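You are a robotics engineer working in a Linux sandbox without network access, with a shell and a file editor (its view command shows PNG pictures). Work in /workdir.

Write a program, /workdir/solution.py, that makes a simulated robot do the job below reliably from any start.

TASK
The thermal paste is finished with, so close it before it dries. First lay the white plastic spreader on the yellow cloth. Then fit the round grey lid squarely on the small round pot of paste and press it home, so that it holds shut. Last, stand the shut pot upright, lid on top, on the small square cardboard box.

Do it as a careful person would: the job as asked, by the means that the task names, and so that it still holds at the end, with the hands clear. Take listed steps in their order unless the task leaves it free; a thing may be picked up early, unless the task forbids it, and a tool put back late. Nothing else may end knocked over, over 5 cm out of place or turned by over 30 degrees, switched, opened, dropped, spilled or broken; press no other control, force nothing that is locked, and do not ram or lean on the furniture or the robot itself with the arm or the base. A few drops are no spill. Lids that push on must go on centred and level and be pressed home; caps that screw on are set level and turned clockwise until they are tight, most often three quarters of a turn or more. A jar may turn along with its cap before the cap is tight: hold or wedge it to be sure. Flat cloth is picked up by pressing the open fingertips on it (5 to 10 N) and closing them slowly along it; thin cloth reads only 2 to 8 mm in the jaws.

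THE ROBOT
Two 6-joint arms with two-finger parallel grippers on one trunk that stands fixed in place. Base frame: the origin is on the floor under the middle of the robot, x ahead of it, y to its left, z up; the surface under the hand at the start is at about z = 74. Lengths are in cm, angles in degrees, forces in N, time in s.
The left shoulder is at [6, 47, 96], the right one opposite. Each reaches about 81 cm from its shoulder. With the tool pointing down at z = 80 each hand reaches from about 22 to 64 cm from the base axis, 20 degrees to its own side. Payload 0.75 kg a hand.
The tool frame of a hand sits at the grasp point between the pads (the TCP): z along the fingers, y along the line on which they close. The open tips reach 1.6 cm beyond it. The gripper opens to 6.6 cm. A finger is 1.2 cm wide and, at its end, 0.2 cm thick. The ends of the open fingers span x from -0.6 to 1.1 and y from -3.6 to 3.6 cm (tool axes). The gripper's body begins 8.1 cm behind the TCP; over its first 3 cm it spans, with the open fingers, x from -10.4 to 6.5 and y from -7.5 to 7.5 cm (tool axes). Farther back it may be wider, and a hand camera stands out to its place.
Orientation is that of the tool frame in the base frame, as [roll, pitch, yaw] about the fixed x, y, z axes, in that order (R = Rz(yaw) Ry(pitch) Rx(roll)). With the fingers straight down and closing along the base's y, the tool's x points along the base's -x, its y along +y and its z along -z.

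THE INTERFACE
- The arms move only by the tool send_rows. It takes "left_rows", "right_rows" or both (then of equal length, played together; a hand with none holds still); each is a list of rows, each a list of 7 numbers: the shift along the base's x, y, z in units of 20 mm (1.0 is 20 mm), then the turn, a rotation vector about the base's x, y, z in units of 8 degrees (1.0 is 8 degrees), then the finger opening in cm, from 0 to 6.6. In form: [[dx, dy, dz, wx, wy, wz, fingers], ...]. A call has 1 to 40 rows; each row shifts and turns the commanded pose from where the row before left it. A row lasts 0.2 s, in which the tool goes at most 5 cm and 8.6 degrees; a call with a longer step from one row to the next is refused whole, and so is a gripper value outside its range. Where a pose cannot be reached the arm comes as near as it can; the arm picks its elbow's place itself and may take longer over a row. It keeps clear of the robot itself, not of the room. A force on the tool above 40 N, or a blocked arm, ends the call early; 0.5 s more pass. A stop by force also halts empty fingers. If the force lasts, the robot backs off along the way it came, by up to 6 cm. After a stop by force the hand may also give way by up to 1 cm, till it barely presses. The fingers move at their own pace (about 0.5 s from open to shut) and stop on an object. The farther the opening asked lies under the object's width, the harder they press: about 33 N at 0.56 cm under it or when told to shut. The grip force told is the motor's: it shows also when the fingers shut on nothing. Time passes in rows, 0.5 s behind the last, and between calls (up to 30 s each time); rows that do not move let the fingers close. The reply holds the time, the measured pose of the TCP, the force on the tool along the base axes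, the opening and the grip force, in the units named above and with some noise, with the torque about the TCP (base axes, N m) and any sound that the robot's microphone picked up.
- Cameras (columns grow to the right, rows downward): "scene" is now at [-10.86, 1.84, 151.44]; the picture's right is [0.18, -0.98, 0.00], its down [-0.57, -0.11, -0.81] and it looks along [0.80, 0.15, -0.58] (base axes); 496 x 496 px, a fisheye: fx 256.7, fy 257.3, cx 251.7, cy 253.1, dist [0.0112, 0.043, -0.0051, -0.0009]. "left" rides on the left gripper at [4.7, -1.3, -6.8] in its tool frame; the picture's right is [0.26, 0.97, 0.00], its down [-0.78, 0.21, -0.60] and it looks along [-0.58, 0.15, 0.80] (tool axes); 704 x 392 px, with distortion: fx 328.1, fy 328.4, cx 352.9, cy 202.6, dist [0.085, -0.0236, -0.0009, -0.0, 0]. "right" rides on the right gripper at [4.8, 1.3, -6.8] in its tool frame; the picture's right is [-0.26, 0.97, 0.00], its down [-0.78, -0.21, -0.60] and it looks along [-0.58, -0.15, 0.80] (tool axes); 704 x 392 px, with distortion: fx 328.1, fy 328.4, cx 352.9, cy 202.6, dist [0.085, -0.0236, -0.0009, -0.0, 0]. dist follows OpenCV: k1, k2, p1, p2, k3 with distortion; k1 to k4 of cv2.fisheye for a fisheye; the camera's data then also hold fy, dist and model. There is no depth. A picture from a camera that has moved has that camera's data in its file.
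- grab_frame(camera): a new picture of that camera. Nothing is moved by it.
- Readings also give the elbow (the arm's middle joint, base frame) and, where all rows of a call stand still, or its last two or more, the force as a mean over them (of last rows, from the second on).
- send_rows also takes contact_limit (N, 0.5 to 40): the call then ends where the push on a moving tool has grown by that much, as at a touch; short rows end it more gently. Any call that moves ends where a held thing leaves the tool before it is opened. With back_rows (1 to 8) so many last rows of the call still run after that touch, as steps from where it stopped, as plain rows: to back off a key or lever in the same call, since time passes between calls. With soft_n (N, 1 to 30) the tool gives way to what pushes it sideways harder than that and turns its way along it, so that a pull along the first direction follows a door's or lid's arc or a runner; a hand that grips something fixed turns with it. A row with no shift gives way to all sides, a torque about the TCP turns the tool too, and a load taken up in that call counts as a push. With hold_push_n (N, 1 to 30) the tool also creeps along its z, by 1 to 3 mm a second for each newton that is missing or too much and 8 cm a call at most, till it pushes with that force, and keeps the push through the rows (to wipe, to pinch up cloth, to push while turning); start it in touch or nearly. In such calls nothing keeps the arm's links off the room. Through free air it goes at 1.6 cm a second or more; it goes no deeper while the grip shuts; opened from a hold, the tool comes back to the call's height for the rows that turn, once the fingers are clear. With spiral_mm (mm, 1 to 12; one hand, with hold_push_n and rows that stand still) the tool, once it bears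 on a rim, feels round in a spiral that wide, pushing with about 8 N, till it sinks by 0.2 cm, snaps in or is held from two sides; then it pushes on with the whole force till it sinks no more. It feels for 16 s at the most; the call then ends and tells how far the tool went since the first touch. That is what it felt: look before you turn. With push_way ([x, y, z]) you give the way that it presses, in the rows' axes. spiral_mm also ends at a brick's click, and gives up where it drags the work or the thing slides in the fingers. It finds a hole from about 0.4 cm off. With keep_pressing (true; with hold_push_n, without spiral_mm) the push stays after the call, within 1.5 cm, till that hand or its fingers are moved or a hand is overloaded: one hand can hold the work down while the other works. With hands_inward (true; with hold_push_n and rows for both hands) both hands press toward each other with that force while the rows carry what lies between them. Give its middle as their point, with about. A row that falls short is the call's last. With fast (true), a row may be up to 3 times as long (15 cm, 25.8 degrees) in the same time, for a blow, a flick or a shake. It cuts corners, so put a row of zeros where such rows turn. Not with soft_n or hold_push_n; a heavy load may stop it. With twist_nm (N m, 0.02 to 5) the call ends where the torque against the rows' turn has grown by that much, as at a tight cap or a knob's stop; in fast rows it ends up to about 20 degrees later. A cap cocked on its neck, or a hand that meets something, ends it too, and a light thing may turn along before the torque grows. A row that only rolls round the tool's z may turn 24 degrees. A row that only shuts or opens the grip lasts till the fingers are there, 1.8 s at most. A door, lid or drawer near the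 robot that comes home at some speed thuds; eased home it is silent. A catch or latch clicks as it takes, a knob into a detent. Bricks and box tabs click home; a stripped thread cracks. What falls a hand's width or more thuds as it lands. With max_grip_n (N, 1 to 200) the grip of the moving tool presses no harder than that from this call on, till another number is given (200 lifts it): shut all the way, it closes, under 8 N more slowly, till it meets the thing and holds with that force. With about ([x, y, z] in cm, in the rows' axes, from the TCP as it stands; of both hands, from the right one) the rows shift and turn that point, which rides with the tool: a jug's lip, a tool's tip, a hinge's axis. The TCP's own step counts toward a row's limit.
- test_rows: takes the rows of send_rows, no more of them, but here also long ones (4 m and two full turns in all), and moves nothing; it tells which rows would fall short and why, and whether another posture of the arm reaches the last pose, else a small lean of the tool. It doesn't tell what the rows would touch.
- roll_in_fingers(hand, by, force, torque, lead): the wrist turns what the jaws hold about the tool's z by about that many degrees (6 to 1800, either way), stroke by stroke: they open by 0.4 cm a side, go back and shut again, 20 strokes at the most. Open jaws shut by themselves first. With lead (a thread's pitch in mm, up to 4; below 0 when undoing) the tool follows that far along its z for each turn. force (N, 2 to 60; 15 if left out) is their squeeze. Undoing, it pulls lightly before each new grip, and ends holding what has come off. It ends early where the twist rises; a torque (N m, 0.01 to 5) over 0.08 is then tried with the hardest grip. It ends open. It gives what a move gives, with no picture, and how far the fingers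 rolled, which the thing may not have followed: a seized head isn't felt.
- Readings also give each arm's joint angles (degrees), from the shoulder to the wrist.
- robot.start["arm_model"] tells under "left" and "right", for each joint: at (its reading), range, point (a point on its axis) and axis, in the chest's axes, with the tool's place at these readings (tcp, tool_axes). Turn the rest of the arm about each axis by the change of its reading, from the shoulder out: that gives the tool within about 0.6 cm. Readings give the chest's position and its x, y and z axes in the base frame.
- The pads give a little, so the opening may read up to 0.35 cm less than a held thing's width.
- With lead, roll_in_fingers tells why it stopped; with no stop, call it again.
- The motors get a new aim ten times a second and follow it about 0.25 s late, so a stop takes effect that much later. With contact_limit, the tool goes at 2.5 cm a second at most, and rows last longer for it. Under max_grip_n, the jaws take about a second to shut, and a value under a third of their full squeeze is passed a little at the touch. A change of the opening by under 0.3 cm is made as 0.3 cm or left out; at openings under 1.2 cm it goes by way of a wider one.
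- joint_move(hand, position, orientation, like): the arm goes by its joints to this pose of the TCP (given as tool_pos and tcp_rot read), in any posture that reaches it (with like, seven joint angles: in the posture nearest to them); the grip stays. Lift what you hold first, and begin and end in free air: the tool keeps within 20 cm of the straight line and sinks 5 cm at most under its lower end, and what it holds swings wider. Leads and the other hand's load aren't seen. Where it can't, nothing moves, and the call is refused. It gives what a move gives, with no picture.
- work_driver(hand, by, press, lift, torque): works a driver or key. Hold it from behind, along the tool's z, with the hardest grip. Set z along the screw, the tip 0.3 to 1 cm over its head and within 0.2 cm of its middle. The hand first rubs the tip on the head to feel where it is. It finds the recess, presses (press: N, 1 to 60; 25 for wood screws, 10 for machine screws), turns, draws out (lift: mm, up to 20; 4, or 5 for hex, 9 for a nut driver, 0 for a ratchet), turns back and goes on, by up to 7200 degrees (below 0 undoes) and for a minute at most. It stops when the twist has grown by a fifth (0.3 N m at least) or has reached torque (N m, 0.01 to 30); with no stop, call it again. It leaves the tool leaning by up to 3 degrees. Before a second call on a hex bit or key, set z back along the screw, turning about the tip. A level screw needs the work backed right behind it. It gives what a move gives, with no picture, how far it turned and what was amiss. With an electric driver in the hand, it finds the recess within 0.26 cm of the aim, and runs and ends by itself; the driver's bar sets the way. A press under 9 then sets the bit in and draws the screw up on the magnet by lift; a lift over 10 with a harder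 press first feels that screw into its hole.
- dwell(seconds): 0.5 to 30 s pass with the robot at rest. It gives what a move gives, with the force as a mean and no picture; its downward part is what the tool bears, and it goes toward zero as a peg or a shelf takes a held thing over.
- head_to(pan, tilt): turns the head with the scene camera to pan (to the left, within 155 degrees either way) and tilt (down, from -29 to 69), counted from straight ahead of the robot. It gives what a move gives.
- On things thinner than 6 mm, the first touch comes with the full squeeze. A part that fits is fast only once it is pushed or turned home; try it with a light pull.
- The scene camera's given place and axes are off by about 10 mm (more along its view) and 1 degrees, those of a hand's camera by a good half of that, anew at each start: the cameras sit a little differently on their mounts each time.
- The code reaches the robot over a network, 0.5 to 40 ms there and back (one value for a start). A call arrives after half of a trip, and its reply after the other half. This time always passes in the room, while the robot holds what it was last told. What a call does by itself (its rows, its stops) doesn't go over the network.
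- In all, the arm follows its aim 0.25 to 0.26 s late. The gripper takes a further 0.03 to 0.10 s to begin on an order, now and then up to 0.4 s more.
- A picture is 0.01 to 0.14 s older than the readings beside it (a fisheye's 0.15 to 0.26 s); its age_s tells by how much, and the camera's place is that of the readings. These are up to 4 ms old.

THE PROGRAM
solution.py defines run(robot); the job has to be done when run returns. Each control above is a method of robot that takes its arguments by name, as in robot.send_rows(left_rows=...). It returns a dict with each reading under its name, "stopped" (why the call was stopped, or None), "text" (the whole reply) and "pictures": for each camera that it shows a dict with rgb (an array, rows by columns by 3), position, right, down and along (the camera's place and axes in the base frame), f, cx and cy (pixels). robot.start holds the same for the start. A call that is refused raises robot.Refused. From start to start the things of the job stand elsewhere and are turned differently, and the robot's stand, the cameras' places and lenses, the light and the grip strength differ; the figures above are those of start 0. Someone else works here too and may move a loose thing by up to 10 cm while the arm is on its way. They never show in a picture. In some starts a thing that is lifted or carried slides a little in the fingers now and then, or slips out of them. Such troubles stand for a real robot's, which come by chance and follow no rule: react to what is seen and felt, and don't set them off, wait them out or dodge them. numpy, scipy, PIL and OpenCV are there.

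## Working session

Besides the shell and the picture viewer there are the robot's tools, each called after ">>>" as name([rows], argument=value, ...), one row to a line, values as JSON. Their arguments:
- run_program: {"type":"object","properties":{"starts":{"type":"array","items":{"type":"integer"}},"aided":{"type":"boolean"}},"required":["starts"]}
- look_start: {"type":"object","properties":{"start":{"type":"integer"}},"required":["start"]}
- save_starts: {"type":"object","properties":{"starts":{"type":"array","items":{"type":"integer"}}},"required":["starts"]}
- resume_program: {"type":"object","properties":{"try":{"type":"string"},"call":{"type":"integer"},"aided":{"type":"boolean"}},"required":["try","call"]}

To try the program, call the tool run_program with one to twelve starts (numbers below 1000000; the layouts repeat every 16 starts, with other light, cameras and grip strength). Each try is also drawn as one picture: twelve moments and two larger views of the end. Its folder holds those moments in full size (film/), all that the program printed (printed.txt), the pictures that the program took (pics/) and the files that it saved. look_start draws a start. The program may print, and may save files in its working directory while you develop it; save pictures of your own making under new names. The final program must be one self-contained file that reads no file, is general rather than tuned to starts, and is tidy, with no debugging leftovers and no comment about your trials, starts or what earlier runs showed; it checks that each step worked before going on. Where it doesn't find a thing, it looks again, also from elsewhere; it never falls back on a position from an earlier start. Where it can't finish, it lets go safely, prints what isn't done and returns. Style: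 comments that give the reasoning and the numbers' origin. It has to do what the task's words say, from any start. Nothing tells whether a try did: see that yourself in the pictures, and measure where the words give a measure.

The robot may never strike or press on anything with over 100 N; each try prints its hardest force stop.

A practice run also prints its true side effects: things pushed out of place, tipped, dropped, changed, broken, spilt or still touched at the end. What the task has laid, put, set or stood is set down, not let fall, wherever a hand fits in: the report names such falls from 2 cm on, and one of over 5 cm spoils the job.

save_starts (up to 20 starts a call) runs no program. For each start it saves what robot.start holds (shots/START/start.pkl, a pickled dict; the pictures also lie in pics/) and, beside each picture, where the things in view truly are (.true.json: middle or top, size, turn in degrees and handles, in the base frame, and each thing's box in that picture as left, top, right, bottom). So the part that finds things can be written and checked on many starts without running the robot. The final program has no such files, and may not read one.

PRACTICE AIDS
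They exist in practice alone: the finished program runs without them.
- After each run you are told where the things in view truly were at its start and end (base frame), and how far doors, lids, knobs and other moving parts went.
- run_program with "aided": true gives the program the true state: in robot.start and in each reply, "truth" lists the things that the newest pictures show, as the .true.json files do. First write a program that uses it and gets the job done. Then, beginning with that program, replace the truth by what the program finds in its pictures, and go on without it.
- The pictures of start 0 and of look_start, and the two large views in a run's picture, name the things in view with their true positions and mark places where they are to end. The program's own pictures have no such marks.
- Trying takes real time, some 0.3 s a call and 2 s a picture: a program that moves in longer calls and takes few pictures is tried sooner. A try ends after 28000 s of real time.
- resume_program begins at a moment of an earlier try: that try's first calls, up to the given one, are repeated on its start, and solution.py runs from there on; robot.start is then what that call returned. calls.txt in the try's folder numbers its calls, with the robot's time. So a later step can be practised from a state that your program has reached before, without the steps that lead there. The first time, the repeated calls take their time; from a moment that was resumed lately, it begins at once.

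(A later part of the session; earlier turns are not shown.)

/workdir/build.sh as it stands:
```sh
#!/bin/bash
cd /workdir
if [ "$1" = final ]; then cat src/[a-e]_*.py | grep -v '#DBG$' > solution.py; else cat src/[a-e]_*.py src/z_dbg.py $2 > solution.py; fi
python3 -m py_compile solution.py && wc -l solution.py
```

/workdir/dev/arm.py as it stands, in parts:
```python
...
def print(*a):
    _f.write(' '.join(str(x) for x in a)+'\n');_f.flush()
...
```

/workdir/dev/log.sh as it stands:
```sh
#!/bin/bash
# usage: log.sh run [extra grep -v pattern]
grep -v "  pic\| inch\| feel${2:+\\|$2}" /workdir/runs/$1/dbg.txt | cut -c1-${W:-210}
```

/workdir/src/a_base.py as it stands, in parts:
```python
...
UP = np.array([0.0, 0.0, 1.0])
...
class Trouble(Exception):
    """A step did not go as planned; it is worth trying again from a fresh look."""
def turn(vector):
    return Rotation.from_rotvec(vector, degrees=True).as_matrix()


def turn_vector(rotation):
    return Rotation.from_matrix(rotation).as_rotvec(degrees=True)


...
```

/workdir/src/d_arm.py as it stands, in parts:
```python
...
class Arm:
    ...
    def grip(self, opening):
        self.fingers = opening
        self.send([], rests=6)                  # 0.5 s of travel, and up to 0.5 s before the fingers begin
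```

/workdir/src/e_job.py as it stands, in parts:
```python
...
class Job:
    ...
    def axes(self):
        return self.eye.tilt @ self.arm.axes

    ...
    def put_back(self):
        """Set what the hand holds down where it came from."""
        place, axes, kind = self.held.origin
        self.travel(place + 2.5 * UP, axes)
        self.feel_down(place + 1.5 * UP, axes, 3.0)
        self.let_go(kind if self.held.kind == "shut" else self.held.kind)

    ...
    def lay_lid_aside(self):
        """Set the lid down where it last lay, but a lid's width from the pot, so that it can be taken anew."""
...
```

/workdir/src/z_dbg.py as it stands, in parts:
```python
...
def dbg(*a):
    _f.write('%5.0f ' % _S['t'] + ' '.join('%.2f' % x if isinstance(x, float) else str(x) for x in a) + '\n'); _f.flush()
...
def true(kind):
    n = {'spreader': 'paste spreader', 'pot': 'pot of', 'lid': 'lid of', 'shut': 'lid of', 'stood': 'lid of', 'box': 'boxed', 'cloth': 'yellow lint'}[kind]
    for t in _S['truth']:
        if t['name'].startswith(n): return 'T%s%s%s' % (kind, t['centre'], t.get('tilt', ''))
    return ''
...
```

```bash
cd /workdir && grep -h "SLID\|STOP" runs/020*/dbg.txt | cut -c1-140; grep -n "Tbox" runs/020_start36/dbg.txt | cut -c1-30,100-220; W=170 dev/log.sh 020_start36 "held lid\|pot below\|press " | sed -n '12,50p'
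```

```text
   56 SLID paste spreader [ 0.65 -0.47  1.23] [ 0.6  -0.78  1.53] [32.1, -0.7, 75.3] 1 w 0.66
   54 SLID paste spreader [-0.38  0.5   1.74] [-0.56  0.09  2.3 ] [30.6, 4.8, 76.8] 4 w 0.69
   90 SLID lid of the paste pot [0.77 0.8  1.64] [ 0.51 -0.09  1.53] [39.1, -17.3, 79.4] 10 w 4.09
   57 SLID paste spreader [ 0.86 -0.19  1.47] [ 1.84 -0.43  1.41] [39.8, 2.0, 76.8] 5 w 0.68
8:   28   saw box [ 50.03 -27.78.5]0
133:  166   saw box [ 50.21 -2.0, -28.6, 78.5]0
134:  166   check failed box T
137:  169   saw box [ 50.5  -2.0, -28.6, 78.5]0
146:  184 final [1.09 0.67 3.30.2, -28.8, 78.5]0
   50  gripped spreader 0.68 [ 28.65 -17.73  75.76] Tspreader[27.9, -18.2, 74.3]0
   51 == lay_spreader
   51 choose [29.5  4.5 75.8] [ 5.71 -8.89 65.3 ] () room 1.50
   55 below 1.00 25
   67   saw spreader [29.58  5.62 74.23] yaw 424 slant 0.0 s 0.66 tilt [0. 0. 0.] Tspreader[28.6, 3.3, 74.4]0
   67 around 1.00 Tcloth[30.0, 3.9, 74.1]
   67 == tend_pot
   70   saw pot [ 35.75 -20.11  75.97] yaw 0 slant 0.0 s 0.91 tilt [-1.66  0.49  0.  ] Tpot[35.9, -20.5, 74.9]0
   72 MOVED pot of thermal paste [35.9, -20.5, 74.9] [41.5, -16.3, 74.9] 0 tcp [ 34.65 -20.83  81.04]
   72   saw pot [ 40.89 -16.51  76.03] yaw 0 slant 0.0 s 0.98 tilt [-1.42  0.44  0.  ] Tpot[41.5, -16.3, 74.9]0
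   72   check failed pot Tpot[41.5, -16.3, 74.9]0
   72 TROUBLE the pot is not where it was
   74 MOVED pot of thermal paste [41.5, -16.3, 74.9] [42.5, -15.6, 74.9] 0 tcp [ 34.62 -20.86  80.99]
   77 == tend_pot
   78   saw pot [ 42.36 -15.27  75.94] yaw 0 slant 0.0 s 0.91 tilt [-2.06  0.27 -0.  ] Tpot[42.5, -15.6, 74.9]0
   80   saw pot [ 42.58 -15.45  76.06] yaw 0 slant 0.0 s 0.98 tilt [-1.63  0.8   0.01] Tpot[42.5, -15.6, 74.9]0
   82   saw lid [ 36.   -28.71  74.76] yaw 0 slant 0.0 s 0.96 tilt [-1.77  0.76  0.  ] Tlid[36.0, -29.0, 74.3]0
   82 choose [ 35.7  -28.89  75.71] [  4.11 -14.62  31.19] (15,) room 1.50
   85   saw lid [ 36.36 -29.13  74.99] yaw 0 slant 0.0 s 1.00 tilt [-0.26  1.26  0.02] Tlid[36.0, -29.0, 74.3]0
   86   saw lid [ 36.33 -29.14  74.97] yaw 0 slant 0.0 s 0.99 tilt [-0.3   1.12  0.02] Tlid[36.0, -29.0, 74.3]0
   96  gripped lid 4.10 [ 35.88 -29.37  75.93] Tlid[36.0, -28.9, 74.4]0
   97 == seat_lid
  117 released Tpot[42.4, -16.1, 74.9]0 Tlid[42.4, -16.1, 76.0]0
  117 == tend_pot
  118   saw shut [ 42.07 -15.5   76.37] yaw 0 slant 2.4 s 0.96 tilt [-0.3   1.12  0.02] Tshut[42.4, -16.1, 76.0]0
  118 choose [ 42.07 -15.5   77.97] [  0.     0.   131.13] () room 1.50
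  123   saw shut [ 41.97 -15.84  76.31] yaw 0 slant 2.1 s 0.93 tilt [-0.3   1.12  0.02] Tshut[42.4, -16.1, 76.0]0
  141 HEARD heard: snap
  143 pressed ['heard: snap'] Tpot[41.9, -16.6, 74.9]0 Tlid[41.9, -16.6, 75.8]0
  143 == tend_pot
  147   saw shut [ 41.61 -15.99  76.26] yaw 0 slant 1.9 s 0.98 tilt [-0.3   1.12  0.02] Tshut[41.9, -16.6, 75.8]0
  147 choose [ 41.58 -15.98  75.96] [  2.41 -24.92  10.87] (25,) room 1.50
  150   saw shut [ 41.92 -16.83  76.28] yaw 0 slant 1.3 s 0.99 tilt [-0.3   1.12  0.02] Tshut[41.9, -16.6, 75.8]0
  152   saw shut [ 41.95 -16.83  76.31] yaw 0 slant 1.4 s 0.98 tilt [-0.3   1.12  0.02] Tshut[41.9, -16.6, 75.8]0
  158  gripped shut 3.96 [ 41.91 -17.19  75.95] Tshut[42.0, -16.8, 75.9]1
  160   foot 1.00 27
  160   left behind? None True Tpot[42.1, -16.7, 78.5]2 Tlid[42.1, -16.7, 79.4]2
  160 == stand_pot
  160 choose [ 49.92 -27.18  84.92] [  5.1  -24.98  23.99] () room 1.50
```

```bash
cd /workdir && mkdir -p dev/scen && cat > dev/inject.py <<'E'

import os
def _scenario():
    for f in sorted(os.listdir('/workdir/dev/scen')):
        try:
            os.remove('/workdir/dev/scen/' + f); return f.split('-')[1]
        except OSError: pass
SC = {'name': None, 'done': False}
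_travel, _take_pot, _look = Job.travel, Job.take_pot, Job.look
def drop(self):
    SC['done'] = True; dbg('INJECT', SC['name'], self.arm.place)
    self.arm.grip(self.arm.opening + 1.5); self.arm.grip(0); dbg('INJECTED', true('spreader'), true('lid'), true('pot'))
    raise Trouble('injected slip')
def travel(self, place, axes):
    n, h = SC['name'], self.held and self.held.kind
    if h and not SC['done']:
        here = self.arm.place.copy()
        def part(t, up=1.5):
            _travel(self, here + t * (place - here) * [1, 1, 0] + up * UP, turn(t * turn_vector(axes @ self.axes().T)) @ self.axes()); drop(self)
        if h == 'spreader':
            d = np.linalg.norm((place - here)[:2])
            if n == 'sp_cloth': part(0.85)
            if n == 'sp_edge': part(1 - 8 / d)
            if n == 'sp_desk': part(0.2)
        if h == 'lid':
            d = np.linalg.norm((place - here)[:2])
            if n == 'lid_desk': part(0.3, 2)
            if n == 'lid_pot': part(1, 2.5)
            if n == 'lid_off': part(1 - 2.3 / d, 2.5)
            if n == 'lid_off2': part(1 - 1.2 / d, 2.5)
            if n == 'lid_aside':
                SC['done'] = True; _travel(self, place, axes); self.lay_lid_aside(); raise Trouble('injected crooked')
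        if h == 'shut':
            if n == 'pot_low': drop(self)
            if n == 'pot_high': part(0.2, 8)
            if n == 'pot_box': _travel(self, place, axes); drop(self)
            if n == 'regrip':
                SC['done'] = True; self.put_back(); raise Trouble('injected regrip')
    _travel(self, place, axes)
Job.travel = travel
_run0 = _run
def _run(robot):
    SC['name'] = _scenario(); SC['done'] = False; dbg('SCENARIO', SC['name']); print('scenario', SC['name']); _run0(robot)
E
./build.sh dev dev/inject.py; i=10; for s in sp_cloth sp_edge lid_desk lid_pot lid_off lid_aside pot_low pot_high pot_box regrip; do touch dev/scen/$i-$s; i=$((i+1)); done
```

```text
1453 solution.py
```

>>> run_program(starts=[44,45,46,47,48,49,50,51,52,53], aided=true)

```text
start 44: the program ran to its end; ended at 194 s after 165 calls; force stops 0; side effects: none; picture: runs/021_start44/film.png
truly, at the start (base frame, cm): paste spreader middle [35.3, -8.9, 74.2], turned 136.0 degrees; yellow lint-free cloth middle [35.5, 3.7, 74.1], its own corners [[27.3, -4.6, 74.1], [42.7, -4.5, 74.1], [43.2, 11.0, 74.1], [27.8, 10.9, 74.1]], 100% lying open; pot of thermal paste middle [33.4, -27.5, 74.9], turned -41.0 degrees; boxed cooler middle [60.1, -29.3, 78.5], turned 125.0 degrees; yellow-tagged hard disk middle [53.8, 7.5, 75.3], turned 90.0 degrees; white-tagged hard disk middle [53.8, 19.5, 75.3], turned 90.0 degrees; lid of the paste pot middle [41.0, -29.0, 74.3], turned 0.0 degrees; usb stick middle [61.0, -13.0, 74.4], turned 0.0 degrees; bottle of cleaning alcohol middle [69.0, 28.0, 85.2], turned 0.0 degrees
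truly, at the end (base frame, cm): paste spreader middle [35.0, 4.1, 74.4], turned 60.0 degrees; yellow lint-free cloth middle [35.4, 3.6, 74.1], its own corners [[27.2, -4.6, 74.1], [42.7, -4.5, 74.1], [43.2, 10.9, 74.1], [27.8, 10.9, 74.1]], 100% lying open; pot of thermal paste middle [60.2, -29.5, 83.9], turned -56.0 degrees; boxed cooler middle [60.1, -29.3, 78.5], turned 125.0 degrees; lid of the paste pot middle [60.2, -29.5, 84.8], turned -11.0 degrees; usb stick middle [61.0, -13.0, 74.4], turned 0.0 degrees; dusting brush middle [66.0, -51.7, 74.6], turned 90.0 degrees; network card middle [52.2, -49.9, 75.1], turned 0.0 degrees; monitor power button middle [87.2, -38.0, 85.4], slid to -0.0 (shut 0.0, open 0.2); test monitor middle [88.8, -19.5, 93.2], turned 0.0 degrees; green antistatic mat top [61.0, -53.0, 74.2], turned 0.0 degrees; video lead middle [84.8, -46.9, 75.2]; blue video plug middle [83.5, -49.0, 74.9], turned 95.0 degrees; case screw middle [49.0, 51.9, 74.8], turned 0.0 degrees; eight gigabyte memory module middle [50.0, -65.0, 74.4], turned 0.0 degrees; case screw middle [49.0, 54.2, 74.8], turned 51.0 degrees
truly, parts that move: bottle of cleaning alcohol trigger turns from 0 (shut) to 20 (open) degrees: -0 at the start, -0 to -0 on the way, -0 at the end; monitor power button slides from 0 (shut) to 2 (open) mm: -0 at the start, -0 to -0 on the way, -0 at the end; dock erase button slides from 0 (shut) to 2 (open) mm: -0 at the start, -0 to -0 on the way, -0 at the end
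scenario pot_low
Trying again, since injected slip.
Done.

start 45: the program ran to its end; ended at 191 s after 163 calls; force stops 0; side effects: none; picture: runs/021_start45/film.png
truly, at the start (base frame, cm): paste spreader middle [38.2, -21.4, 74.2], turned 164.0 degrees; yellow lint-free cloth middle [40.5, 3.7, 74.1], its own corners [[32.3, -4.6, 74.1], [47.7, -4.5, 74.1], [48.2, 11.0, 74.1], [32.8, 10.9, 74.1]], 100% lying open; pot of thermal paste middle [47.9, -16.5, 74.9], turned 176.0 degrees; boxed cooler middle [65.5, -29.3, 78.5], turned -117.0 degrees; lid of the paste pot middle [46.0, -29.0, 74.3], turned 0.0 degrees; yellow-tagged hard disk middle [58.8, 7.5, 75.3], turned 90.0 degrees; white-tagged hard disk middle [58.8, 19.5, 75.3], turned 90.0 degrees; bottle of cleaning alcohol trigger middle [70.9, 28.0, 92.0], turned to -0.0 degrees (shut 0.0, open 20.0); usb stick middle [66.0, -13.0, 74.4], turned 0.0 degrees
truly, at the end (base frame, cm): paste spreader middle [37.3, 3.2, 74.4], turned -122.0 degrees; yellow lint-free cloth middle [40.5, 3.7, 74.1], its own corners [[32.3, -4.5, 74.1], [47.7, -4.4, 74.1], [48.2, 11.0, 74.1], [32.8, 10.9, 74.1]], 100% lying open; pot of thermal paste middle [64.5, -29.1, 83.9], turned 156.0 degrees; boxed cooler middle [65.5, -29.3, 78.5], turned -117.0 degrees; lid of the paste pot middle [64.5, -29.1, 84.8], turned -12.0 degrees; usb stick middle [66.0, -13.0, 74.4], turned 0.0 degrees; network card middle [57.2, -49.9, 75.1], turned 0.0 degrees; dusting brush middle [71.0, -51.7, 74.6], turned 90.0 degrees; monitor power button middle [92.2, -38.0, 85.4], slid to -0.0 (shut 0.0, open 0.2); test monitor middle [93.8, -19.5, 93.2], turned 0.0 degrees; green antistatic mat top [66.0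, -53.0, 74.2], turned 0.0 degrees; video lead middle [89.8, -46.9, 75.2]; eight gigabyte memory module middle [55.0, -65.0, 74.4], turned 0.0 degrees; yellow-tagged hard disk middle [58.8, 7.5, 75.3], turned 90.0 degrees; case screw middle [54.0, 54.2, 74.8], turned 51.0 degrees; screw dish middle [56.0, 53.0, 74.9], turned 0.0 degrees
truly, parts that move: bottle of cleaning alcohol trigger turns from 0 (shut) to 20 (open) degrees: -0 at the start, -0 to -0 on the way, -0 at the end; power supply rocker switch turns from -11 (shut) to 11 (open) degrees: -11 at the start, -11 to -11 on the way, -11 at the end; monitor power button slides from 0 (shut) to 2 (open) mm: -0 at the start, -0 to -0 on the way, -0 at the end; dock erase button slides from 0 (shut) to 2 (open) mm: -0 at the start, -0 to -0 on the way, -0 at the end
scenario pot_box
Trying again, since injected slip.
Done.

start 46: the program ran to its end; ended at 206 s after 207 calls; force stops 0; side effects: none; picture: runs/021_start46/film.png
truly, at the start (base frame, cm): paste spreader middle [26.8, -11.5, 74.2], turned -75.0 degrees; yellow lint-free cloth middle [30.5, 3.7, 74.1], its own corners [[22.3, -4.6, 74.1], [37.7, -4.5, 74.1], [38.2, 11.0, 74.1], [22.8, 10.9, 74.1]], 100% lying open; pot of thermal paste middle [25.9, -20.6, 74.9], turned 122.0 degrees; boxed cooler middle [56.4, -28.3, 78.5], turned 148.0 degrees; lid of the paste pot middle [36.0, -29.0, 74.3], turned 0.0 degrees; yellow-tagged hard disk middle [48.8, 7.5, 75.3], turned 90.0 degrees; network card middle [47.2, -49.9, 75.1], turned 0.0 degrees; white-tagged hard disk middle [48.8, 19.5, 75.3], turned 90.0 degrees; dusting brush middle [61.0, -51.7, 74.6], turned 90.0 degrees; usb stick middle [56.0, -13.0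, 74.4], turned 0.0 degrees; bottle of cleaning alcohol trigger middle [60.9, 28.0, 92.0], turned to -0.0 degrees (shut 0.0, open 20.0); green antistatic mat top [56.0, -53.0, 74.2], turned 0.0 degrees; monitor power button middle [82.2, -38.0, 85.4], slid to -0.0 (shut 0.0, open 0.2); eight gigabyte memory module middle [45.0, -65.0, 74.4], turned 0.0 degrees; bottle of cleaning alcohol middle [64.0, 28.0, 85.2], turned 0.0 degrees; test monitor middle [83.8, -19.5, 93.2], turned 0.0 degrees
truly, at the end (base frame, cm): paste spreader middle [28.7, 1.7, 74.4], turned -105.0 degrees; yellow lint-free cloth middle [30.5, 3.6, 74.1], its own corners [[22.2, -4.5, 74.1], [37.6, -4.6, 74.1], [38.3, 10.9, 74.1], [22.9, 10.9, 74.1]], 100% lying open; pot of thermal paste middle [56.5, -28.4, 83.9], turned 119.0 degrees; boxed cooler middle [56.4, -28.3, 78.5], turned 148.0 degrees; lid of the paste pot middle [56.5, -28.4, 84.8], turned 20.0 degrees; usb stick middle [56.0, -13.0, 74.4], turned 0.0 degrees; dusting brush middle [61.0, -51.7, 74.6], turned 90.0 degrees; test monitor middle [83.8, -19.5, 93.2], turned 0.0 degrees; monitor power button middle [82.2, -38.0, 85.4], slid to -0.0 (shut 0.0, open 0.2); network card middle [47.2, -49.9, 75.1], turned 0.0 degrees; bottle of cleaning alcohol trigger middle [60.9, 28.0, 92.0], turned to -0.0 degrees (shut 0.0, open 20.0); green antistatic mat top [56.0, -53.0, 74.2], turned 0.0 degrees; video lead middle [79.8, -46.9, 75.2]; blue video plug middle [78.5, -49.0, 74.9], turned 95.0 degrees; case screw middle [44.0, 51.9, 74.8], turned 0.0 degrees; case screw middle [46.0, 52.1, 74.8], turned 17.0 degrees
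truly, parts that move: bottle of cleaning alcohol trigger turns from 0 (shut) to 20 (open) degrees: -0 at the start, -0 to -0 on the way, -0 at the end; monitor power button slides from 0 (shut) to 2 (open) mm: -0 at the start, -0 to -0 on the way, -0 at the end
scenario sp_cloth
Trying again, since injected slip.
Done.

start 47: the program ran to its end; ended at 202 s after 181 calls; force stops 0; side effects: none; picture: runs/021_start47/film.png
truly, at the start (base frame, cm): paste spreader middle [29.7, -20.0, 74.2], turned -179.0 degrees; yellow lint-free cloth middle [30.5, 3.7, 74.1], its own corners [[22.3, -4.6, 74.1], [37.7, -4.5, 74.1], [38.2, 11.0, 74.1], [22.8, 10.9, 74.1]], 100% lying open; pot of thermal paste middle [27.2, -12.6, 74.9], turned -148.0 degrees; boxed cooler middle [62.9, -27.7, 78.5], turned 90.0 degrees; lid of the paste pot middle [36.0, -29.0, 74.3], turned 0.0 degrees; yellow-tagged hard disk middle [48.8, 7.5, 75.3], turned 90.0 degrees; usb stick middle [56.0, -13.0, 74.4], turned 0.0 degrees; white-tagged hard disk middle [48.8, 19.5, 75.3], turned 90.0 degrees; network card middle [47.2, -49.9, 75.1], turned 0.0 degrees; bottle of cleaning alcohol trigger middle [60.9, 28.0, 92.0], turned to -0.0 degrees (shut 0.0, open 20.0)
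truly, at the end (base frame, cm): paste spreader middle [29.2, 3.3, 74.4], turned -114.0 degrees; yellow lint-free cloth middle [30.3, 3.7, 74.1], its own corners [[22.1, -4.5, 74.1], [37.5, -4.5, 74.1], [38.0, 11.0, 74.1], [22.6, 10.9, 74.1]], 100% lying open; pot of thermal paste middle [62.7, -27.7, 83.9], turned 172.0 degrees; boxed cooler middle [62.9, -27.7, 78.5], turned 90.0 degrees; lid of the paste pot middle [62.7, -27.7, 84.8], turned -17.0 degrees; usb stick middle [56.0, -13.0, 74.4], turned 0.0 degrees; test monitor middle [83.8, -19.5, 93.2], turned 0.0 degrees; dusting brush middle [61.0, -51.7, 74.6], turned 90.0 degrees; network card middle [47.2, -49.9, 75.1], turned 0.0 degrees; video lead middle [79.8, -46.9, 75.2]; blue video plug middle [78.5, -49.0, 74.9], turned 95.0 degrees; green antistatic mat top [56.0, -53.0, 74.2], turned 0.0 degrees; bottle of cleaning alcohol trigger middle [60.9, 28.0, 92.0], turned to -0.0 degrees (shut 0.0, open 20.0); case screw middle [44.0, 51.9, 74.8], turned 0.0 degrees; case screw middle [44.0, 54.2, 74.8], turned 51.0 degrees; case screw middle [46.0, 52.1, 74.8], turned 17.0 degrees
truly, parts that move: bottle of cleaning alcohol trigger turns from 0 (shut) to 20 (open) degrees: -0 at the start, -0 to -0 on the way, -0 at the end; monitor power button slides from 0 (shut) to 2 (open) mm: -0 at the start, -0 to -0 on the way, -0 at the end
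scenario regrip
Trying again, since injected regrip.
Done.

start 48: the program ran to its end; ended at 193 s after 182 calls; force stops 0; side effects: none; picture: runs/021_start48/film.png
truly, at the start (base frame, cm): paste spreader middle [24.3, -14.5, 74.2], turned 116.0 degrees; yellow lint-free cloth middle [30.5, -1.3, 74.1], its own corners [[22.3, -9.6, 74.1], [37.7, -9.5, 74.1], [38.2, 6.0, 74.1], [22.8, 5.9, 74.1]], 100% lying open; pot of thermal paste middle [33.4, -22.6, 74.9], turned 155.0 degrees; boxed cooler middle [52.4, -38.4, 78.5], turned 178.0 degrees; lid of the paste pot middle [36.0, -34.0, 74.3], turned 0.0 degrees; yellow-tagged hard disk middle [48.8, 2.5, 75.3], turned 90.0 degrees; usb stick middle [56.0, -18.0, 74.4], turned 0.0 degrees; network card middle [47.2, -54.9, 75.1], turned 0.0 degrees; white-tagged hard disk middle [48.8, 14.5, 75.3], turned 90.0 degrees; bottle of cleaning alcohol trigger middle [60.9, 23.0, 92.0], turned to -0.0 degrees (shut 0.0, open 20.0); dusting brush middle [61.0, -56.7, 74.6], turned 90.0 degrees
truly, at the end (base frame, cm): paste spreader middle [33.4, 0.4, 74.4], turned 58.0 degrees; yellow lint-free cloth middle [30.6, -1.1, 74.1], its own corners [[22.5, -9.4, 74.1], [37.9, -9.2, 74.1], [38.2, 6.3, 74.1], [22.8, 6.0, 74.1]], 100% lying open; pot of thermal paste middle [52.6, -38.5, 83.9], turned 125.0 degrees; boxed cooler middle [52.4, -38.4, 78.5], turned 178.0 degrees; lid of the paste pot middle [52.6, -38.5, 84.8], turned -19.0 degrees; network card middle [47.2, -54.9, 75.1], turned 0.0 degrees; dusting brush middle [61.0, -56.7, 74.6], turned 90.0 degrees; usb stick middle [56.0, -18.0, 74.4], turned 0.0 degrees; monitor power button middle [82.2, -43.0, 85.4], slid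 to -0.0 (shut 0.0, open 0.2); green antistatic mat top [56.0, -58.0, 74.2], turned 0.0 degrees; case screw middle [44.0, 46.9, 74.8], turned 0.0 degrees; test monitor middle [83.8, -24.5, 93.2], turned 0.0 degrees; case screw middle [44.0, 49.2, 74.8], turned 51.0 degrees; screw dish middle [46.0, 48.0, 74.9], turned 0.0 degrees; blue video plug middle [78.5, -54.0, 74.9], turned 95.0 degrees; eight gigabyte memory module middle [45.0, -70.0, 74.4], turned 0.0 degrees
truly, parts that move: bottle of cleaning alcohol trigger turns from 0 (shut) to 20 (open) degrees: -0 at the start, -0 to -0 on the way, -0 at the end; monitor power button slides from 0 (shut) to 2 (open) mm: -0 at the start, -0 to -0 on the way, -0 at the end; dock erase button slides from 0 (shut) to 2 (open) mm: -0 at the start, -0 to -0 on the way, -0 at the end; dock test button slides from 0 (shut) to 2 (open) mm: -0 at the start, -0 to -0 on the way, -0 at the end
scenario lid_desk
Trying again, since injected slip.
Done.

start 49: the program ran to its end; ended at 205 s after 192 calls; force stops 0; side effects: none; picture: runs/021_start49/film.png
truly, at the start (base frame, cm): paste spreader middle [35.1, -2.5, 74.2], turned 14.0 degrees; yellow lint-free cloth middle [35.5, 8.7, 74.1], its own corners [[27.3, 0.4, 74.1], [42.7, 0.5, 74.1], [43.2, 16.0, 74.1], [27.8, 15.9, 74.1]], 100% lying open; pot of thermal paste middle [38.5, -13.6, 74.9], turned -173.0 degrees; boxed cooler middle [64.1, -23.0, 78.5], turned 166.0 degrees; lid of the paste pot middle [41.0, -24.0, 74.3], turned 0.0 degrees; usb stick middle [61.0, -8.0, 74.4], turned 0.0 degrees; network card middle [52.2, -44.9, 75.1], turned 0.0 degrees; yellow-tagged hard disk middle [53.8, 12.5, 75.3], turned 90.0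 degrees; white-tagged hard disk middle [53.8, 24.5, 75.3], turned 90.0 degrees
truly, at the end (base frame, cm): paste spreader middle [34.7, 8.4, 74.4], turned 64.0 degrees; yellow lint-free cloth middle [35.4, 8.8, 74.1], its own corners [[27.2, 0.5, 74.1], [42.6, 0.7, 74.1], [43.0, 16.1, 74.1], [27.7, 16.0, 74.1]], 100% lying open; pot of thermal paste middle [62.9, -23.1, 83.9], turned 166.0 degrees; boxed cooler middle [64.1, -23.0, 78.5], turned 166.0 degrees; lid of the paste pot middle [62.9, -23.1, 84.8], turned -9.0 degrees; usb stick middle [61.0, -8.0, 74.4], turned 0.0 degrees; dusting brush middle [66.0, -46.7, 74.6], turned 90.0 degrees; test monitor middle [88.8, -14.5, 93.2], turned 0.0 degrees; network card middle [52.2, -44.9, 75.1], turned 0.0 degrees; green antistatic mat top [61.0, -48.0, 74.2], turned 0.0 degrees; video lead middle [84.8, -41.9, 75.2]; blue video plug middle [83.5, -44.0, 74.9], turned 95.0 degrees; bottle of cleaning alcohol trigger middle [65.9, 33.0, 92.0], turned to -0.0 degrees (shut 0.0, open 20.0); yellow-tagged hard disk middle [53.8, 12.5, 75.3], turned 90.0 degrees; white-tagged hard disk middle [53.8, 24.5, 75.3], turned 90.0 degrees; eight gigabyte memory module middle [50.0, -60.0, 74.4], turned 0.0 degrees
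truly, parts that move: bottle of cleaning alcohol trigger turns from 0 (shut) to 20 (open) degrees: -0 at the start, -0 to -0 on the way, -0 at the end; monitor power button slides from 0 (shut) to 2 (open) mm: -0 at the start, -0 to -0 on the way, -0 at the end; dock erase button slides from 0 (shut) to 2 (open) mm: -0 at the start, -0 to -0 on the way, -0 at the end
scenario lid_aside
Trying again, since injected crooked.
Done.

start 50: the program ran to its end; ended at 177 s after 165 calls; force stops 0; side effects: none; picture: runs/021_start50/film.png
truly, at the start (base frame, cm): paste spreader middle [31.2, -16.4, 74.2], turned -125.0 degrees; yellow lint-free cloth middle [35.5, -1.3, 74.1], its own corners [[27.3, -9.6, 74.1], [42.7, -9.5, 74.1], [43.2, 6.0, 74.1], [27.8, 5.9, 74.1]], 100% lying open; pot of thermal paste middle [38.6, -21.4, 74.9], turned 105.0 degrees; boxed cooler middle [63.8, -28.4, 78.5], turned 153.0 degrees; lid of the paste pot middle [41.0, -34.0, 74.3], turned 0.0 degrees; usb stick middle [61.0, -18.0, 74.4], turned 0.0 degrees; network card middle [52.2, -54.9, 75.1], turned 0.0 degrees; dusting brush middle [66.0, -56.7, 74.6], turned 90.0 degrees; yellow-tagged hard disk middle [53.8, 2.5, 75.3], turned 90.0 degrees; white-tagged hard disk middle [53.8, 14.5, 75.3], turned 90.0 degrees; test monitor middle [88.8, -24.5, 93.2], turned 0.0 degrees; monitor power button middle [87.2, -43.0, 85.4], slid to -0.0 (shut 0.0, open 0.2); green antistatic mat top [61.0, -58.0, 74.2], turned 0.0 degrees; eight gigabyte memory module middle [50.0, -70.0, 74.4], turned 0.0 degrees; bottle of cleaning alcohol trigger middle [65.9, 23.0, 92.0], turned to -0.0 degrees (shut 0.0, open 20.0)
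truly, at the end (base frame, cm): paste spreader middle [34.1, 0.1, 74.4], turned -116.0 degrees; yellow lint-free cloth middle [34.8, -0.9, 74.1], its own corners [[26.5, -9.0, 74.1], [41.9, -9.1, 74.1], [42.6, 6.4, 74.1], [27.2, 6.4, 74.1]], 100% lying open; pot of thermal paste middle [63.6, -28.5, 83.9], turned 84.0 degrees; boxed cooler middle [63.8, -28.4, 78.5], turned 153.0 degrees; lid of the paste pot middle [63.6, -28.5, 84.8], turned -3.0 degrees; usb stick middle [61.0, -18.0, 74.4], turned 0.0 degrees; test monitor middle [88.8, -24.5, 93.2], turned 0.0 degrees; monitor power button middle [87.2, -43.0, 85.4], slid to -0.0 (shut 0.0, open 0.2); dusting brush middle [66.0, -56.7, 74.6], turned 90.0 degrees; network card middle [52.2, -54.9, 75.1], turned 0.0 degrees; yellow-tagged hard disk middle [53.8, 2.5, 75.3], turned 90.0 degrees; case screw middle [49.0, 49.2, 74.8], turned 51.0 degrees; video lead middle [84.8, -51.9, 75.2]; blue video plug middle [83.5, -54.0, 74.9], turned 95.0 degrees; screw dish middle [51.0, 48.0, 74.9], turned 0.0 degrees; green antistatic mat top [61.0, -58.0, 74.2], turned 0.0 degrees
truly, parts that move: monitor power button slides from 0 (shut) to 2 (open) mm: -0 at the start, -0 to -0 on the way, -0 at the end; bottle of cleaning alcohol trigger turns from 0 (shut) to 20 (open) degrees: -0 at the start, -0 to -0 on the way, -0 at the end; dock erase button slides from 0 (shut) to 2 (open) mm: -0 at the start, -0 to -0 on the way, -0 at the end
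scenario pot_high
Trying again, since injected slip.
Done.

start 51: the program ran to its end; ended at 376 s after 354 calls; force stops 1, the hardest at 42 N; side effects: none; picture: runs/021_start51/film.png
truly, at the start (base frame, cm): paste spreader middle [34.7, -21.6, 74.2], turned 116.0 degrees; yellow lint-free cloth middle [40.5, -1.3, 74.1], its own corners [[32.3, -9.6, 74.1], [47.7, -9.5, 74.1], [48.2, 6.0, 74.1], [32.8, 5.9, 74.1]], 100% lying open; pot of thermal paste middle [44.9, -25.5, 74.9], turned 103.0 degrees; boxed cooler middle [57.6, -31.4, 78.5], turned 64.0 degrees; lid of the paste pot middle [46.0, -34.0, 74.3], turned 0.0 degrees; yellow-tagged hard disk middle [58.8, 2.5, 75.3], turned 90.0 degrees; white-tagged hard disk middle [58.8, 14.5, 75.3], turned 90.0 degrees; usb stick middle [66.0, -18.0, 74.4], turned 0.0 degrees
truly, at the end (base frame, cm): paste spreader middle [42.3, 0.1, 74.4], turned 54.0 degrees; yellow lint-free cloth middle [40.5, -1.3, 74.1], its own corners [[32.3, -9.6, 74.1], [47.7, -9.5, 74.1], [48.2, 6.0, 74.1], [32.8, 5.9, 74.1]], 100% lying open; pot of thermal paste middle [41.0, -27.5, 74.9], turned 97.0 degrees; boxed cooler middle [57.6, -31.4, 78.5], turned 64.0 degrees; lid of the paste pot middle [44.5, -25.3, 74.3], turned 118.0 degrees; usb stick middle [66.0, -18.0, 74.4], turned 0.0 degrees; network card middle [57.2, -54.9, 75.1], turned 0.0 degrees; yellow-tagged hard disk middle [58.8, 2.5, 75.3], turned 90.0 degrees; screw dish middle [56.0, 48.0, 74.9], turned 0.0 degrees; white-tagged hard disk middle [58.8, 14.5, 75.3], turned 90.0 degrees
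truly, parts that move: bottle of cleaning alcohol trigger turns from 0 (shut) to 20 (open) degrees: -0 at the start, -0 to -0 on the way, -0 at the end; dock erase button slides from 0 (shut) to 2 (open) mm: -0 at the start, -0 to -0 on the way, -0 at the end; dock test button slides from 0 (shut) to 2 (open) mm: -0 at the start, -0 to -0 on the way, -0 at the end
scenario lid_off
Trying again, since injected slip.
Trying again, since the pot was not under the lid.
Trying again, since the lid came off the pot.
Trying again, since stopped in row 3 (right hand): the force on the tool passed its limit at 42 N (the readings are from after the stop); the commanded pose is now the measured one.
Trying again, since the lid came off the pot.
Trying again, since the lid's skirt did not catch the pot.
Trying again, since the lid's skirt did not catch the pot.
Not done: the pot is not shut; the pot is not on the box.

start 52: the program ran to its end; ended at 193 s after 177 calls; force stops 0; side effects: none; picture: runs/021_start52/film.png
truly, at the start (base frame, cm): paste spreader middle [28.0, -18.4, 74.2], turned -137.0 degrees; yellow lint-free cloth middle [30.5, 3.7, 74.1], its own corners [[22.3, -4.6, 74.1], [37.7, -4.5, 74.1], [38.2, 11.0, 74.1], [22.8, 10.9, 74.1]], 100% lying open; pot of thermal paste middle [35.9, -20.5, 74.9], turned 50.0 degrees; boxed cooler middle [50.0, -28.6, 78.5], turned -29.0 degrees; network card middle [47.2, -49.9, 75.1], turned 0.0 degrees; yellow-tagged hard disk middle [48.8, 7.5, 75.3], turned 90.0 degrees; lid of the paste pot middle [36.0, -29.0, 74.3], turned 0.0 degrees; white-tagged hard disk middle [48.8, 19.5, 75.3], turned 90.0 degrees; dusting brush middle [61.0, -51.7, 74.6], turned 90.0 degrees; eight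 gigabyte memory module middle [45.0, -65.0, 74.4], turned 0.0 degrees; usb stick middle [56.0, -13.0, 74.4], turned 0.0 degrees; green antistatic mat top [56.0, -53.0, 74.2], turned 0.0 degrees; new coin cell middle [50.0, -71.5, 74.4], turned 0.0 degrees; thumbscrew middle [54.5, -71.5, 75.1], turned 0.0 degrees; monitor power button middle [82.2, -38.0, 85.4], slid to -0.0 (shut 0.0, open 0.2); bottle of cleaning alcohol middle [64.0, 28.0, 85.2], turned 0.0 degrees
truly, at the end (base frame, cm): paste spreader middle [30.1, 6.1, 74.4], turned -115.0 degrees; yellow lint-free cloth middle [30.5, 3.6, 74.1], its own corners [[22.3, -4.6, 74.1], [37.7, -4.5, 74.1], [38.2, 10.9, 74.1], [22.9, 10.9, 74.1]], 100% lying open; pot of thermal paste middle [50.1, -28.1, 83.9], turned 33.0 degrees; boxed cooler middle [50.0, -28.5, 78.5], turned -29.0 degrees; lid of the paste pot middle [50.1, -28.1, 84.8], turned -8.0 degrees; usb stick middle [56.0, -13.0, 74.4], turned 0.0 degrees; network card middle [47.2, -49.9, 75.1], turned 0.0 degrees; dusting brush middle [61.0, -51.7, 74.6], turned 90.0 degrees; bottle of cleaning alcohol trigger middle [60.9, 28.0, 92.0], turned to -0.0 degrees (shut 0.0, open 20.0); monitor power button middle [82.2, -38.0, 85.4], slid to -0.0 (shut 0.0, open 0.2); test monitor middle [83.8, -19.5, 93.2], turned 0.0 degrees; case screw middle [46.0, 52.1, 74.8], turned 17.0 degrees; screw dish middle [46.0, 53.0, 74.9], turned 0.0 degrees; case screw middle [48.0, 51.9, 74.8], turned 34.0 degrees; green antistatic mat top [56.0, -53.0, 74.2], turned 0.0 degrees; case screw middle [48.0, 54.2, 74.8], turned 85.0 degrees
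truly, parts that move: monitor power button slides from 0 (shut) to 2 (open) mm: -0 at the start, -0 to -0 on the way, -0 at the end; bottle of cleaning alcohol trigger turns from 0 (shut) to 20 (open) degrees: -0 at the start, -0 to -0 on the way, -0 at the end; dock erase button slides from 0 (shut) to 2 (open) mm: -0 at the start, -0 to -0 on the way, -0 at the end
scenario sp_edge
Trying again, since injected slip.
Done.

start 53: the program ran to its end; ended at 240 s after 214 calls; force stops 0; side effects: none; picture: runs/021_start53/film.png
truly, at the start (base frame, cm): paste spreader middle [40.0, -12.8, 74.2], turned 13.0 degrees; yellow lint-free cloth middle [35.5, 3.7, 74.1], its own corners [[27.3, -4.6, 74.1], [42.7, -4.5, 74.1], [43.2, 11.0, 74.1], [27.8, 10.9, 74.1]], 100% lying open; pot of thermal paste middle [33.3, -20.6, 74.9], turned -12.0 degrees; boxed cooler middle [67.1, -29.2, 78.5], turned -26.0 degrees; lid of the paste pot middle [41.0, -29.0, 74.3], turned 0.0 degrees; network card middle [52.2, -49.9, 75.1], turned 0.0 degrees; usb stick middle [61.0, -13.0, 74.4], turned 0.0 degrees; dusting brush middle [66.0, -51.7, 74.6], turned 90.0 degrees; yellow-tagged hard disk middle [53.8, 7.5, 75.3], turned 90.0 degrees; eight gigabyte memory module middle [50.0, -65.0, 74.4], turned 0.0 degrees; white-tagged hard disk middle [53.8, 19.5, 75.3], turned 90.0 degrees; bottle of cleaning alcohol trigger middle [65.9, 28.0, 92.0], turned to -0.0 degrees (shut 0.0, open 20.0); green antistatic mat top [61.0, -53.0, 74.2], turned 0.0 degrees
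truly, at the end (base frame, cm): paste spreader middle [35.5, 5.0, 74.4], turned 63.0 degrees; yellow lint-free cloth middle [35.5, 3.7, 74.1], its own corners [[27.3, -4.6, 74.1], [42.7, -4.5, 74.1], [43.2, 11.0, 74.1], [27.8, 10.9, 74.1]], 100% lying open; pot of thermal paste middle [66.2, -29.3, 83.9], turned -40.0 degrees; boxed cooler middle [67.1, -29.2, 78.5], turned -26.0 degrees; lid of the paste pot middle [66.2, -29.3, 84.8], turned -11.0 degrees; usb stick middle [61.0, -13.0, 74.4], turned 0.0 degrees; monitor power button middle [87.2, -38.0, 85.4], slid to -0.0 (shut 0.0, open 0.2); dusting brush middle [66.0, -51.7, 74.6], turned 90.0 degrees; test monitor middle [88.8, -19.5, 93.2], turned 0.0 degrees; network card middle [52.2, -49.9, 75.1], turned 0.0 degrees; video lead middle [84.8, -46.9, 75.2]; blue video plug middle [83.5, -49.0, 74.9], turned 95.0 degrees; green antistatic mat top [61.0, -53.0, 74.2], turned 0.0 degrees; case screw middle [49.0, 51.9, 74.8], turned 0.0 degrees; case screw middle [49.0, 54.2, 74.8], turned 51.0 degrees; screw dish middle [51.0, 53.0, 74.9], turned 0.0 degrees
truly, parts that move: bottle of cleaning alcohol trigger turns from 0 (shut) to 20 (open) degrees: -0 at the start, -0 to -0 on the way, -0 at the end; monitor power button slides from 0 (shut) to 2 (open) mm: -0 at the start, -0 to -0 on the way, -0 at the end; dock erase button slides from 0 (shut) to 2 (open) mm: -0 at the start, -0 to -0 on the way, -0 at the end
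scenario lid_pot
Trying again, since injected slip.
Trying again, since the lid came off the pot.
Trying again, since the lid sat crooked in the fingers.
Done.
```

```bash
cd /workdir && W=200 dev/log.sh 021_start51 "press \|choose" | sed -n '/INJECT /,$p' | grep -v "held lid" | cut -c1-185 | head -70
```

```text
   86 INJECT lid_off [ 45.8  -27.11  80.55]
   87 MOVED lid of the paste pot [45.7, -27.6, 78.9] [48.6, -30.9, 74.3] 180 tcp [ 45.7  -27.19  80.42]
   90 INJECTED Tspreader[42.3, 0.1, 74.4]0 Tlid[48.6, -30.9, 74.3]180 Tpot[44.9, -25.5, 74.9]0
   90 TROUBLE injected slip
   96 == tend_pot
   98   saw pot [ 45.03 -25.01  76.11] yaw 0 slant 0.0 s 0.91 tilt [-1.53  2.37 -0.  ] Tpot[44.9, -25.5, 74.9]0
   99   saw pot [ 45.07 -24.99  76.19] yaw 0 slant 0.0 s 0.93 tilt [-1.58  2.56  0.  ] Tpot[44.9, -25.5, 74.9]0
  100   no ('lid',) at [ 45.68 -27.19  74.7 ] Tlid[48.6, -30.9, 74.3]180
  105   no ('lid',) at [ 45.68 -27.19  74.7 ] Tlid[48.6, -30.9, 74.3]180
  115   no ('lid',) at [ 68.67 -47.17  74.7 ] Tlid[48.6, -30.9, 74.3]180
  122   no ('lid',) at [ 44.5  -23.83  74.7 ] Tlid[48.6, -30.9, 74.3]180
  127   saw lid [ 49.29 -32.27  75.13] yaw 0 slant 0.0 s 0.95 tilt [-5.74  0.52 -0.12] Tlid[48.6, -30.9, 74.3]180
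  131   saw lid [ 49.06 -31.05  74.75] yaw 0 slant 7.4 s 0.79 tilt [-5.74  0.52 -0.12] Tlid[48.6, -30.9, 74.3]180
  134   saw lid [ 48.81 -30.63  75.04] yaw 0 slant 0.0 s 0.95 tilt [-1.47  1.78 -0.04] Tlid[48.6, -30.9, 74.3]180
  145  gripped lid 4.20 [ 48.81 -30.45  75.99] Tlid[48.6, -30.8, 74.4]180
  147 == seat_lid
  150   pot below [ 45.14 -24.95  76.23] s 0.93 101 lid off [ 0.08 -0.12  2.49] tilt [0.58 9.83 0.  ] Tpot[44.9, -25.5, 74.9]0 Tlid[45.5, -25.3, 79.2]171
  152   pot below [ 44.25 -25.06  76.07] s 0.24 83 lid off [ 0.06 -0.13  0.75] tilt [ 0.45 11.16  0.  ] Tpot[44.9, -25.5, 74.9]0 Tlid[44.5, -25.4, 77.4]170
  155   saw pot [ 44.78 -24.86  76.09] yaw 0 slant 0.0 s 1.00 tilt [-1.63  1.67 -0.04] Tpot[44.9, -25.5, 74.9]0
  155 TROUBLE the pot was not under the lid
  158 == seat_lid
  160   pot below [ 45.14 -24.93  76.16] s 0.87 90 lid off [-0.32 -0.03  2.34] tilt [-0.39 10.43  0.  ] Tpot[44.9, -25.5, 74.9]0 Tlid[45.1, -25.4, 79.1]171
  162   pot below [ 45.13 -24.93  76.18] s 0.83 87 lid off [0.13 0.05 0.89] tilt [0.28 9.62 0.  ] Tpot[44.9, -25.5, 74.9]0 Tlid[45.4, -25.1, 77.6]171
  164   pot below [ 45.15 -24.98  76.11] s 0.85 71 lid off [-0.09  0.11  0.33] tilt [ 0.49 10.3   0.  ] Tpot[44.9, -25.5, 74.9]0 Tlid[45.2, -25.2, 77.0]171
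  171   pot below [ 45.17 -24.98  76.13] s 0.82 76 lid off [ 0.15  0.05 -0.28] tilt [0.92 9.78 0.  ] Tpot[44.9, -25.5, 74.9]0 Tlid[45.5, -25.1, 76.4]171
  172   pot below [ 44.2  -25.44  76.13] s 0.10 77 lid off [ 0.23  0.02 -0.38] tilt [-0.06  7.58  0.  ] Tpot[44.1, -25.9, 74.9]0 Tlid[44.6, -25.6, 76.3]174
  177 released Tpot[44.1, -25.9, 74.9]0 Tlid[44.5, -25.6, 76.2]180
  177 == tend_pot
  178   saw shut [ 44.69 -25.12  76.79] yaw 0 slant 0.5 s 0.90 tilt [-1.63  1.67 -0.04] Tshut[44.5, -25.6, 76.2]180
  181   saw shut [ 45.05 -24.96  75.95] yaw 0 slant 0.4 s 0.85 tilt [-1.63  1.67 -0.04] Tshut[44.5, -25.6, 76.2]180
  203 pressed [] Tpot[43.9, -26.0, 74.9]0 Tlid[43.7, -26.0, 76.2]180
  203 == tend_pot
  205   saw shut [ 43.94 -25.46  76.74] yaw 0 slant 0.5 s 0.94 tilt [-1.63  1.67 -0.04] Tshut[43.7, -26.0, 76.2]180
  207   saw shut [ 43.91 -25.46  76.87] yaw 0 slant 0.5 s 0.93 tilt [-1.63  1.67 -0.04] Tshut[43.7, -26.0, 76.2]180
  208   saw shut [ 43.94 -25.47  76.87] yaw 0 slant 0.4 s 0.93 tilt [-1.63  1.67 -0.04] Tshut[43.7, -26.0, 76.2]180
  214  gripped shut 4.11 [ 43.69 -25.55  77.74] Tshut[43.7, -25.9, 76.2]180
  217   foot 0.38 26
  217   left behind? Sight(top=array([ 44.21, -25.45,  76.32]), normal=array([-0.01, -0.  ,  1.  ]), yaw=0.0, support=np.float64(0.93), shown=np.int64(100)) False Tpot[43.9, -26.0, 74.9
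  217   saw pot [ 44.14 -25.46  76.31] yaw 0 slant 0.0 s 0.93 tilt [-1.67  2.45 -0.03] Tpot[43.9, -26.0, 74.9]0
  217 TROUBLE the lid came off the pot
  220 == seat_lid
  221   pot below [ 44.12 -25.42  76.11] s 0.92 90 lid off [-0.1  -0.26  2.34] tilt [-0.45  9.76  0.  ] Tpot[43.9, -26.0, 74.9]0 Tlid[44.4, -26.0, 79.0]171
  222   pot below [ 44.14 -25.4   76.11] s 0.92 86 lid off [ 0.13 -0.22  1.  ] tilt [-0.38  9.64  0.  ] Tpot[43.9, -26.0, 74.9]0 Tlid[44.6, -25.8, 77.6]171
  227   pot below [ 44.18 -25.41  76.  ] s 0.90 67 lid off [-0.07  0.04  0.27] tilt [ 0.13 10.32  0.  ] Tpot[43.9, -26.0, 74.9]0 Tlid[44.3, -25.7, 76.8]170
  234   pot below [ 44.16 -25.43  76.  ] s 0.90 70 lid off [ 0.17  0.07 -0.49] tilt [-0.29  3.96  0.  ] Tpot[43.9, -26.0, 74.9]0 Tlid[44.5, -25.6, 76.2]178
  237   pot below [ 43.18 -25.87  76.25] s 0.32 66 lid off [ 0.17  0.04 -0.74] tilt [0.31 5.06 0.  ] Tpot[43.0, -26.4, 74.9]0 Tlid[43.5, -26.0, 76.3]177
  241 released Tpot[43.0, -26.4, 74.9]0 Tlid[43.5, -26.0, 76.2]180
  241 == tend_pot
  243   saw shut [ 43.62 -25.58  76.74] yaw 0 slant 0.5 s 0.92 tilt [-1.67  2.45 -0.03] Tshut[43.5, -26.0, 76.2]180
  246   saw shut [ 44.05 -25.44  75.98] yaw 0 slant 0.7 s 0.84 tilt [-1.67  2.45 -0.03] Tshut[43.5, -26.0, 76.2]180
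  268 STOP stopped in row 3 (right hand): the force on the tool passed its limit at 42 N (the readings are from after the stop); the commanded pose is now the measured one
  268 TROUBLE stopped in row 3 (right hand): the force on the tool passed its limit at 42 N (the readings are from after the stop); the commanded pose is now the measured one
  273 == tend_pot
  275   saw shut [ 43.08 -25.73  76.42] yaw 0 slant 4.7 s 0.83 tilt [-1.67  2.45 -0.03] Tshut[42.9, -26.3, 76.2]180
  278   saw shut [ 43.09 -25.72  76.68] yaw 0 slant 0.6 s 0.93 tilt [-1.67  2.45 -0.03] Tshut[42.9, -26.3, 76.2]180
  307 pressed [] Tpot[42.9, -26.4, 74.9]0 Tlid[42.4, -26.7, 76.2]180
  307 == tend_pot
  308   saw shut [ 42.49 -26.21  76.79] yaw 0 slant 1.1 s 0.98 tilt [-1.67  2.45 -0.03] Tshut[42.4, -26.7, 76.2]180
  311   saw shut [ 42.56 -26.17  76.87] yaw 0 slant 0.5 s 0.98 tilt [-1.67  2.45 -0.03] Tshut[42.4, -26.7, 76.2]180
  313   saw shut [ 42.58 -26.18  76.92] yaw 0 slant 0.6 s 0.96 tilt [-1.67  2.45 -0.03] Tshut[42.4, -26.7, 76.2]180
  318  gripped shut 4.11 [ 42.28 -26.42  77.89] Tshut[42.5, -26.7, 76.2]180
  321   foot 0.42 26
  321   left behind? Sight(top=array([ 43.04, -25.97,  76.35]), normal=array([-0., -0.,  1.]), yaw=0.0, support=np.float64(0.9207920792079208), shown=np.int64(101)) False Tpot[42.9, -26
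  321   saw pot [ 43.04 -25.97  76.35] yaw 0 slant 0.0 s 0.92 tilt [-1.7   2.47 -0.03] Tpot[42.9, -26.4, 74.9]0
  321 TROUBLE the lid came off the pot
  324 == seat_lid
  325   pot below [ 43.02 -25.9   76.18] s 0.94 83 lid off [-0.29 -0.11  2.01] tilt [-0.4  10.45  0.  ] Tpot[42.9, -26.4, 74.9]0 Tlid[43.1, -26.5, 78.7]170
  326   pot below [ 43.04 -25.87  76.15] s 0.88 88 lid off [ 0.16 -0.01  1.16] tilt [-0.14  9.67  0.  ] Tpot[42.9, -26.4, 74.9]0 Tlid[43.5, -26.1, 77.8]171
  330   pot below [ 43.09 -25.87  76.06] s 0.81 79 lid off [0.13 0.08 0.41] tilt [-0.21  9.9   0.  ] Tpot[42.9, -26.4, 74.9]0 Tlid[43.4, -26.1, 77.0]171
  337   pot below [ 43.09 -25.87  76.02] s 0.86 71 lid off [ 0.16  0.03 -0.48] tilt [0.08 4.63 0.  ] Tpot[42.9, -26.4, 74.9]0 Tlid[43.5, -26.1, 76.3]177
```

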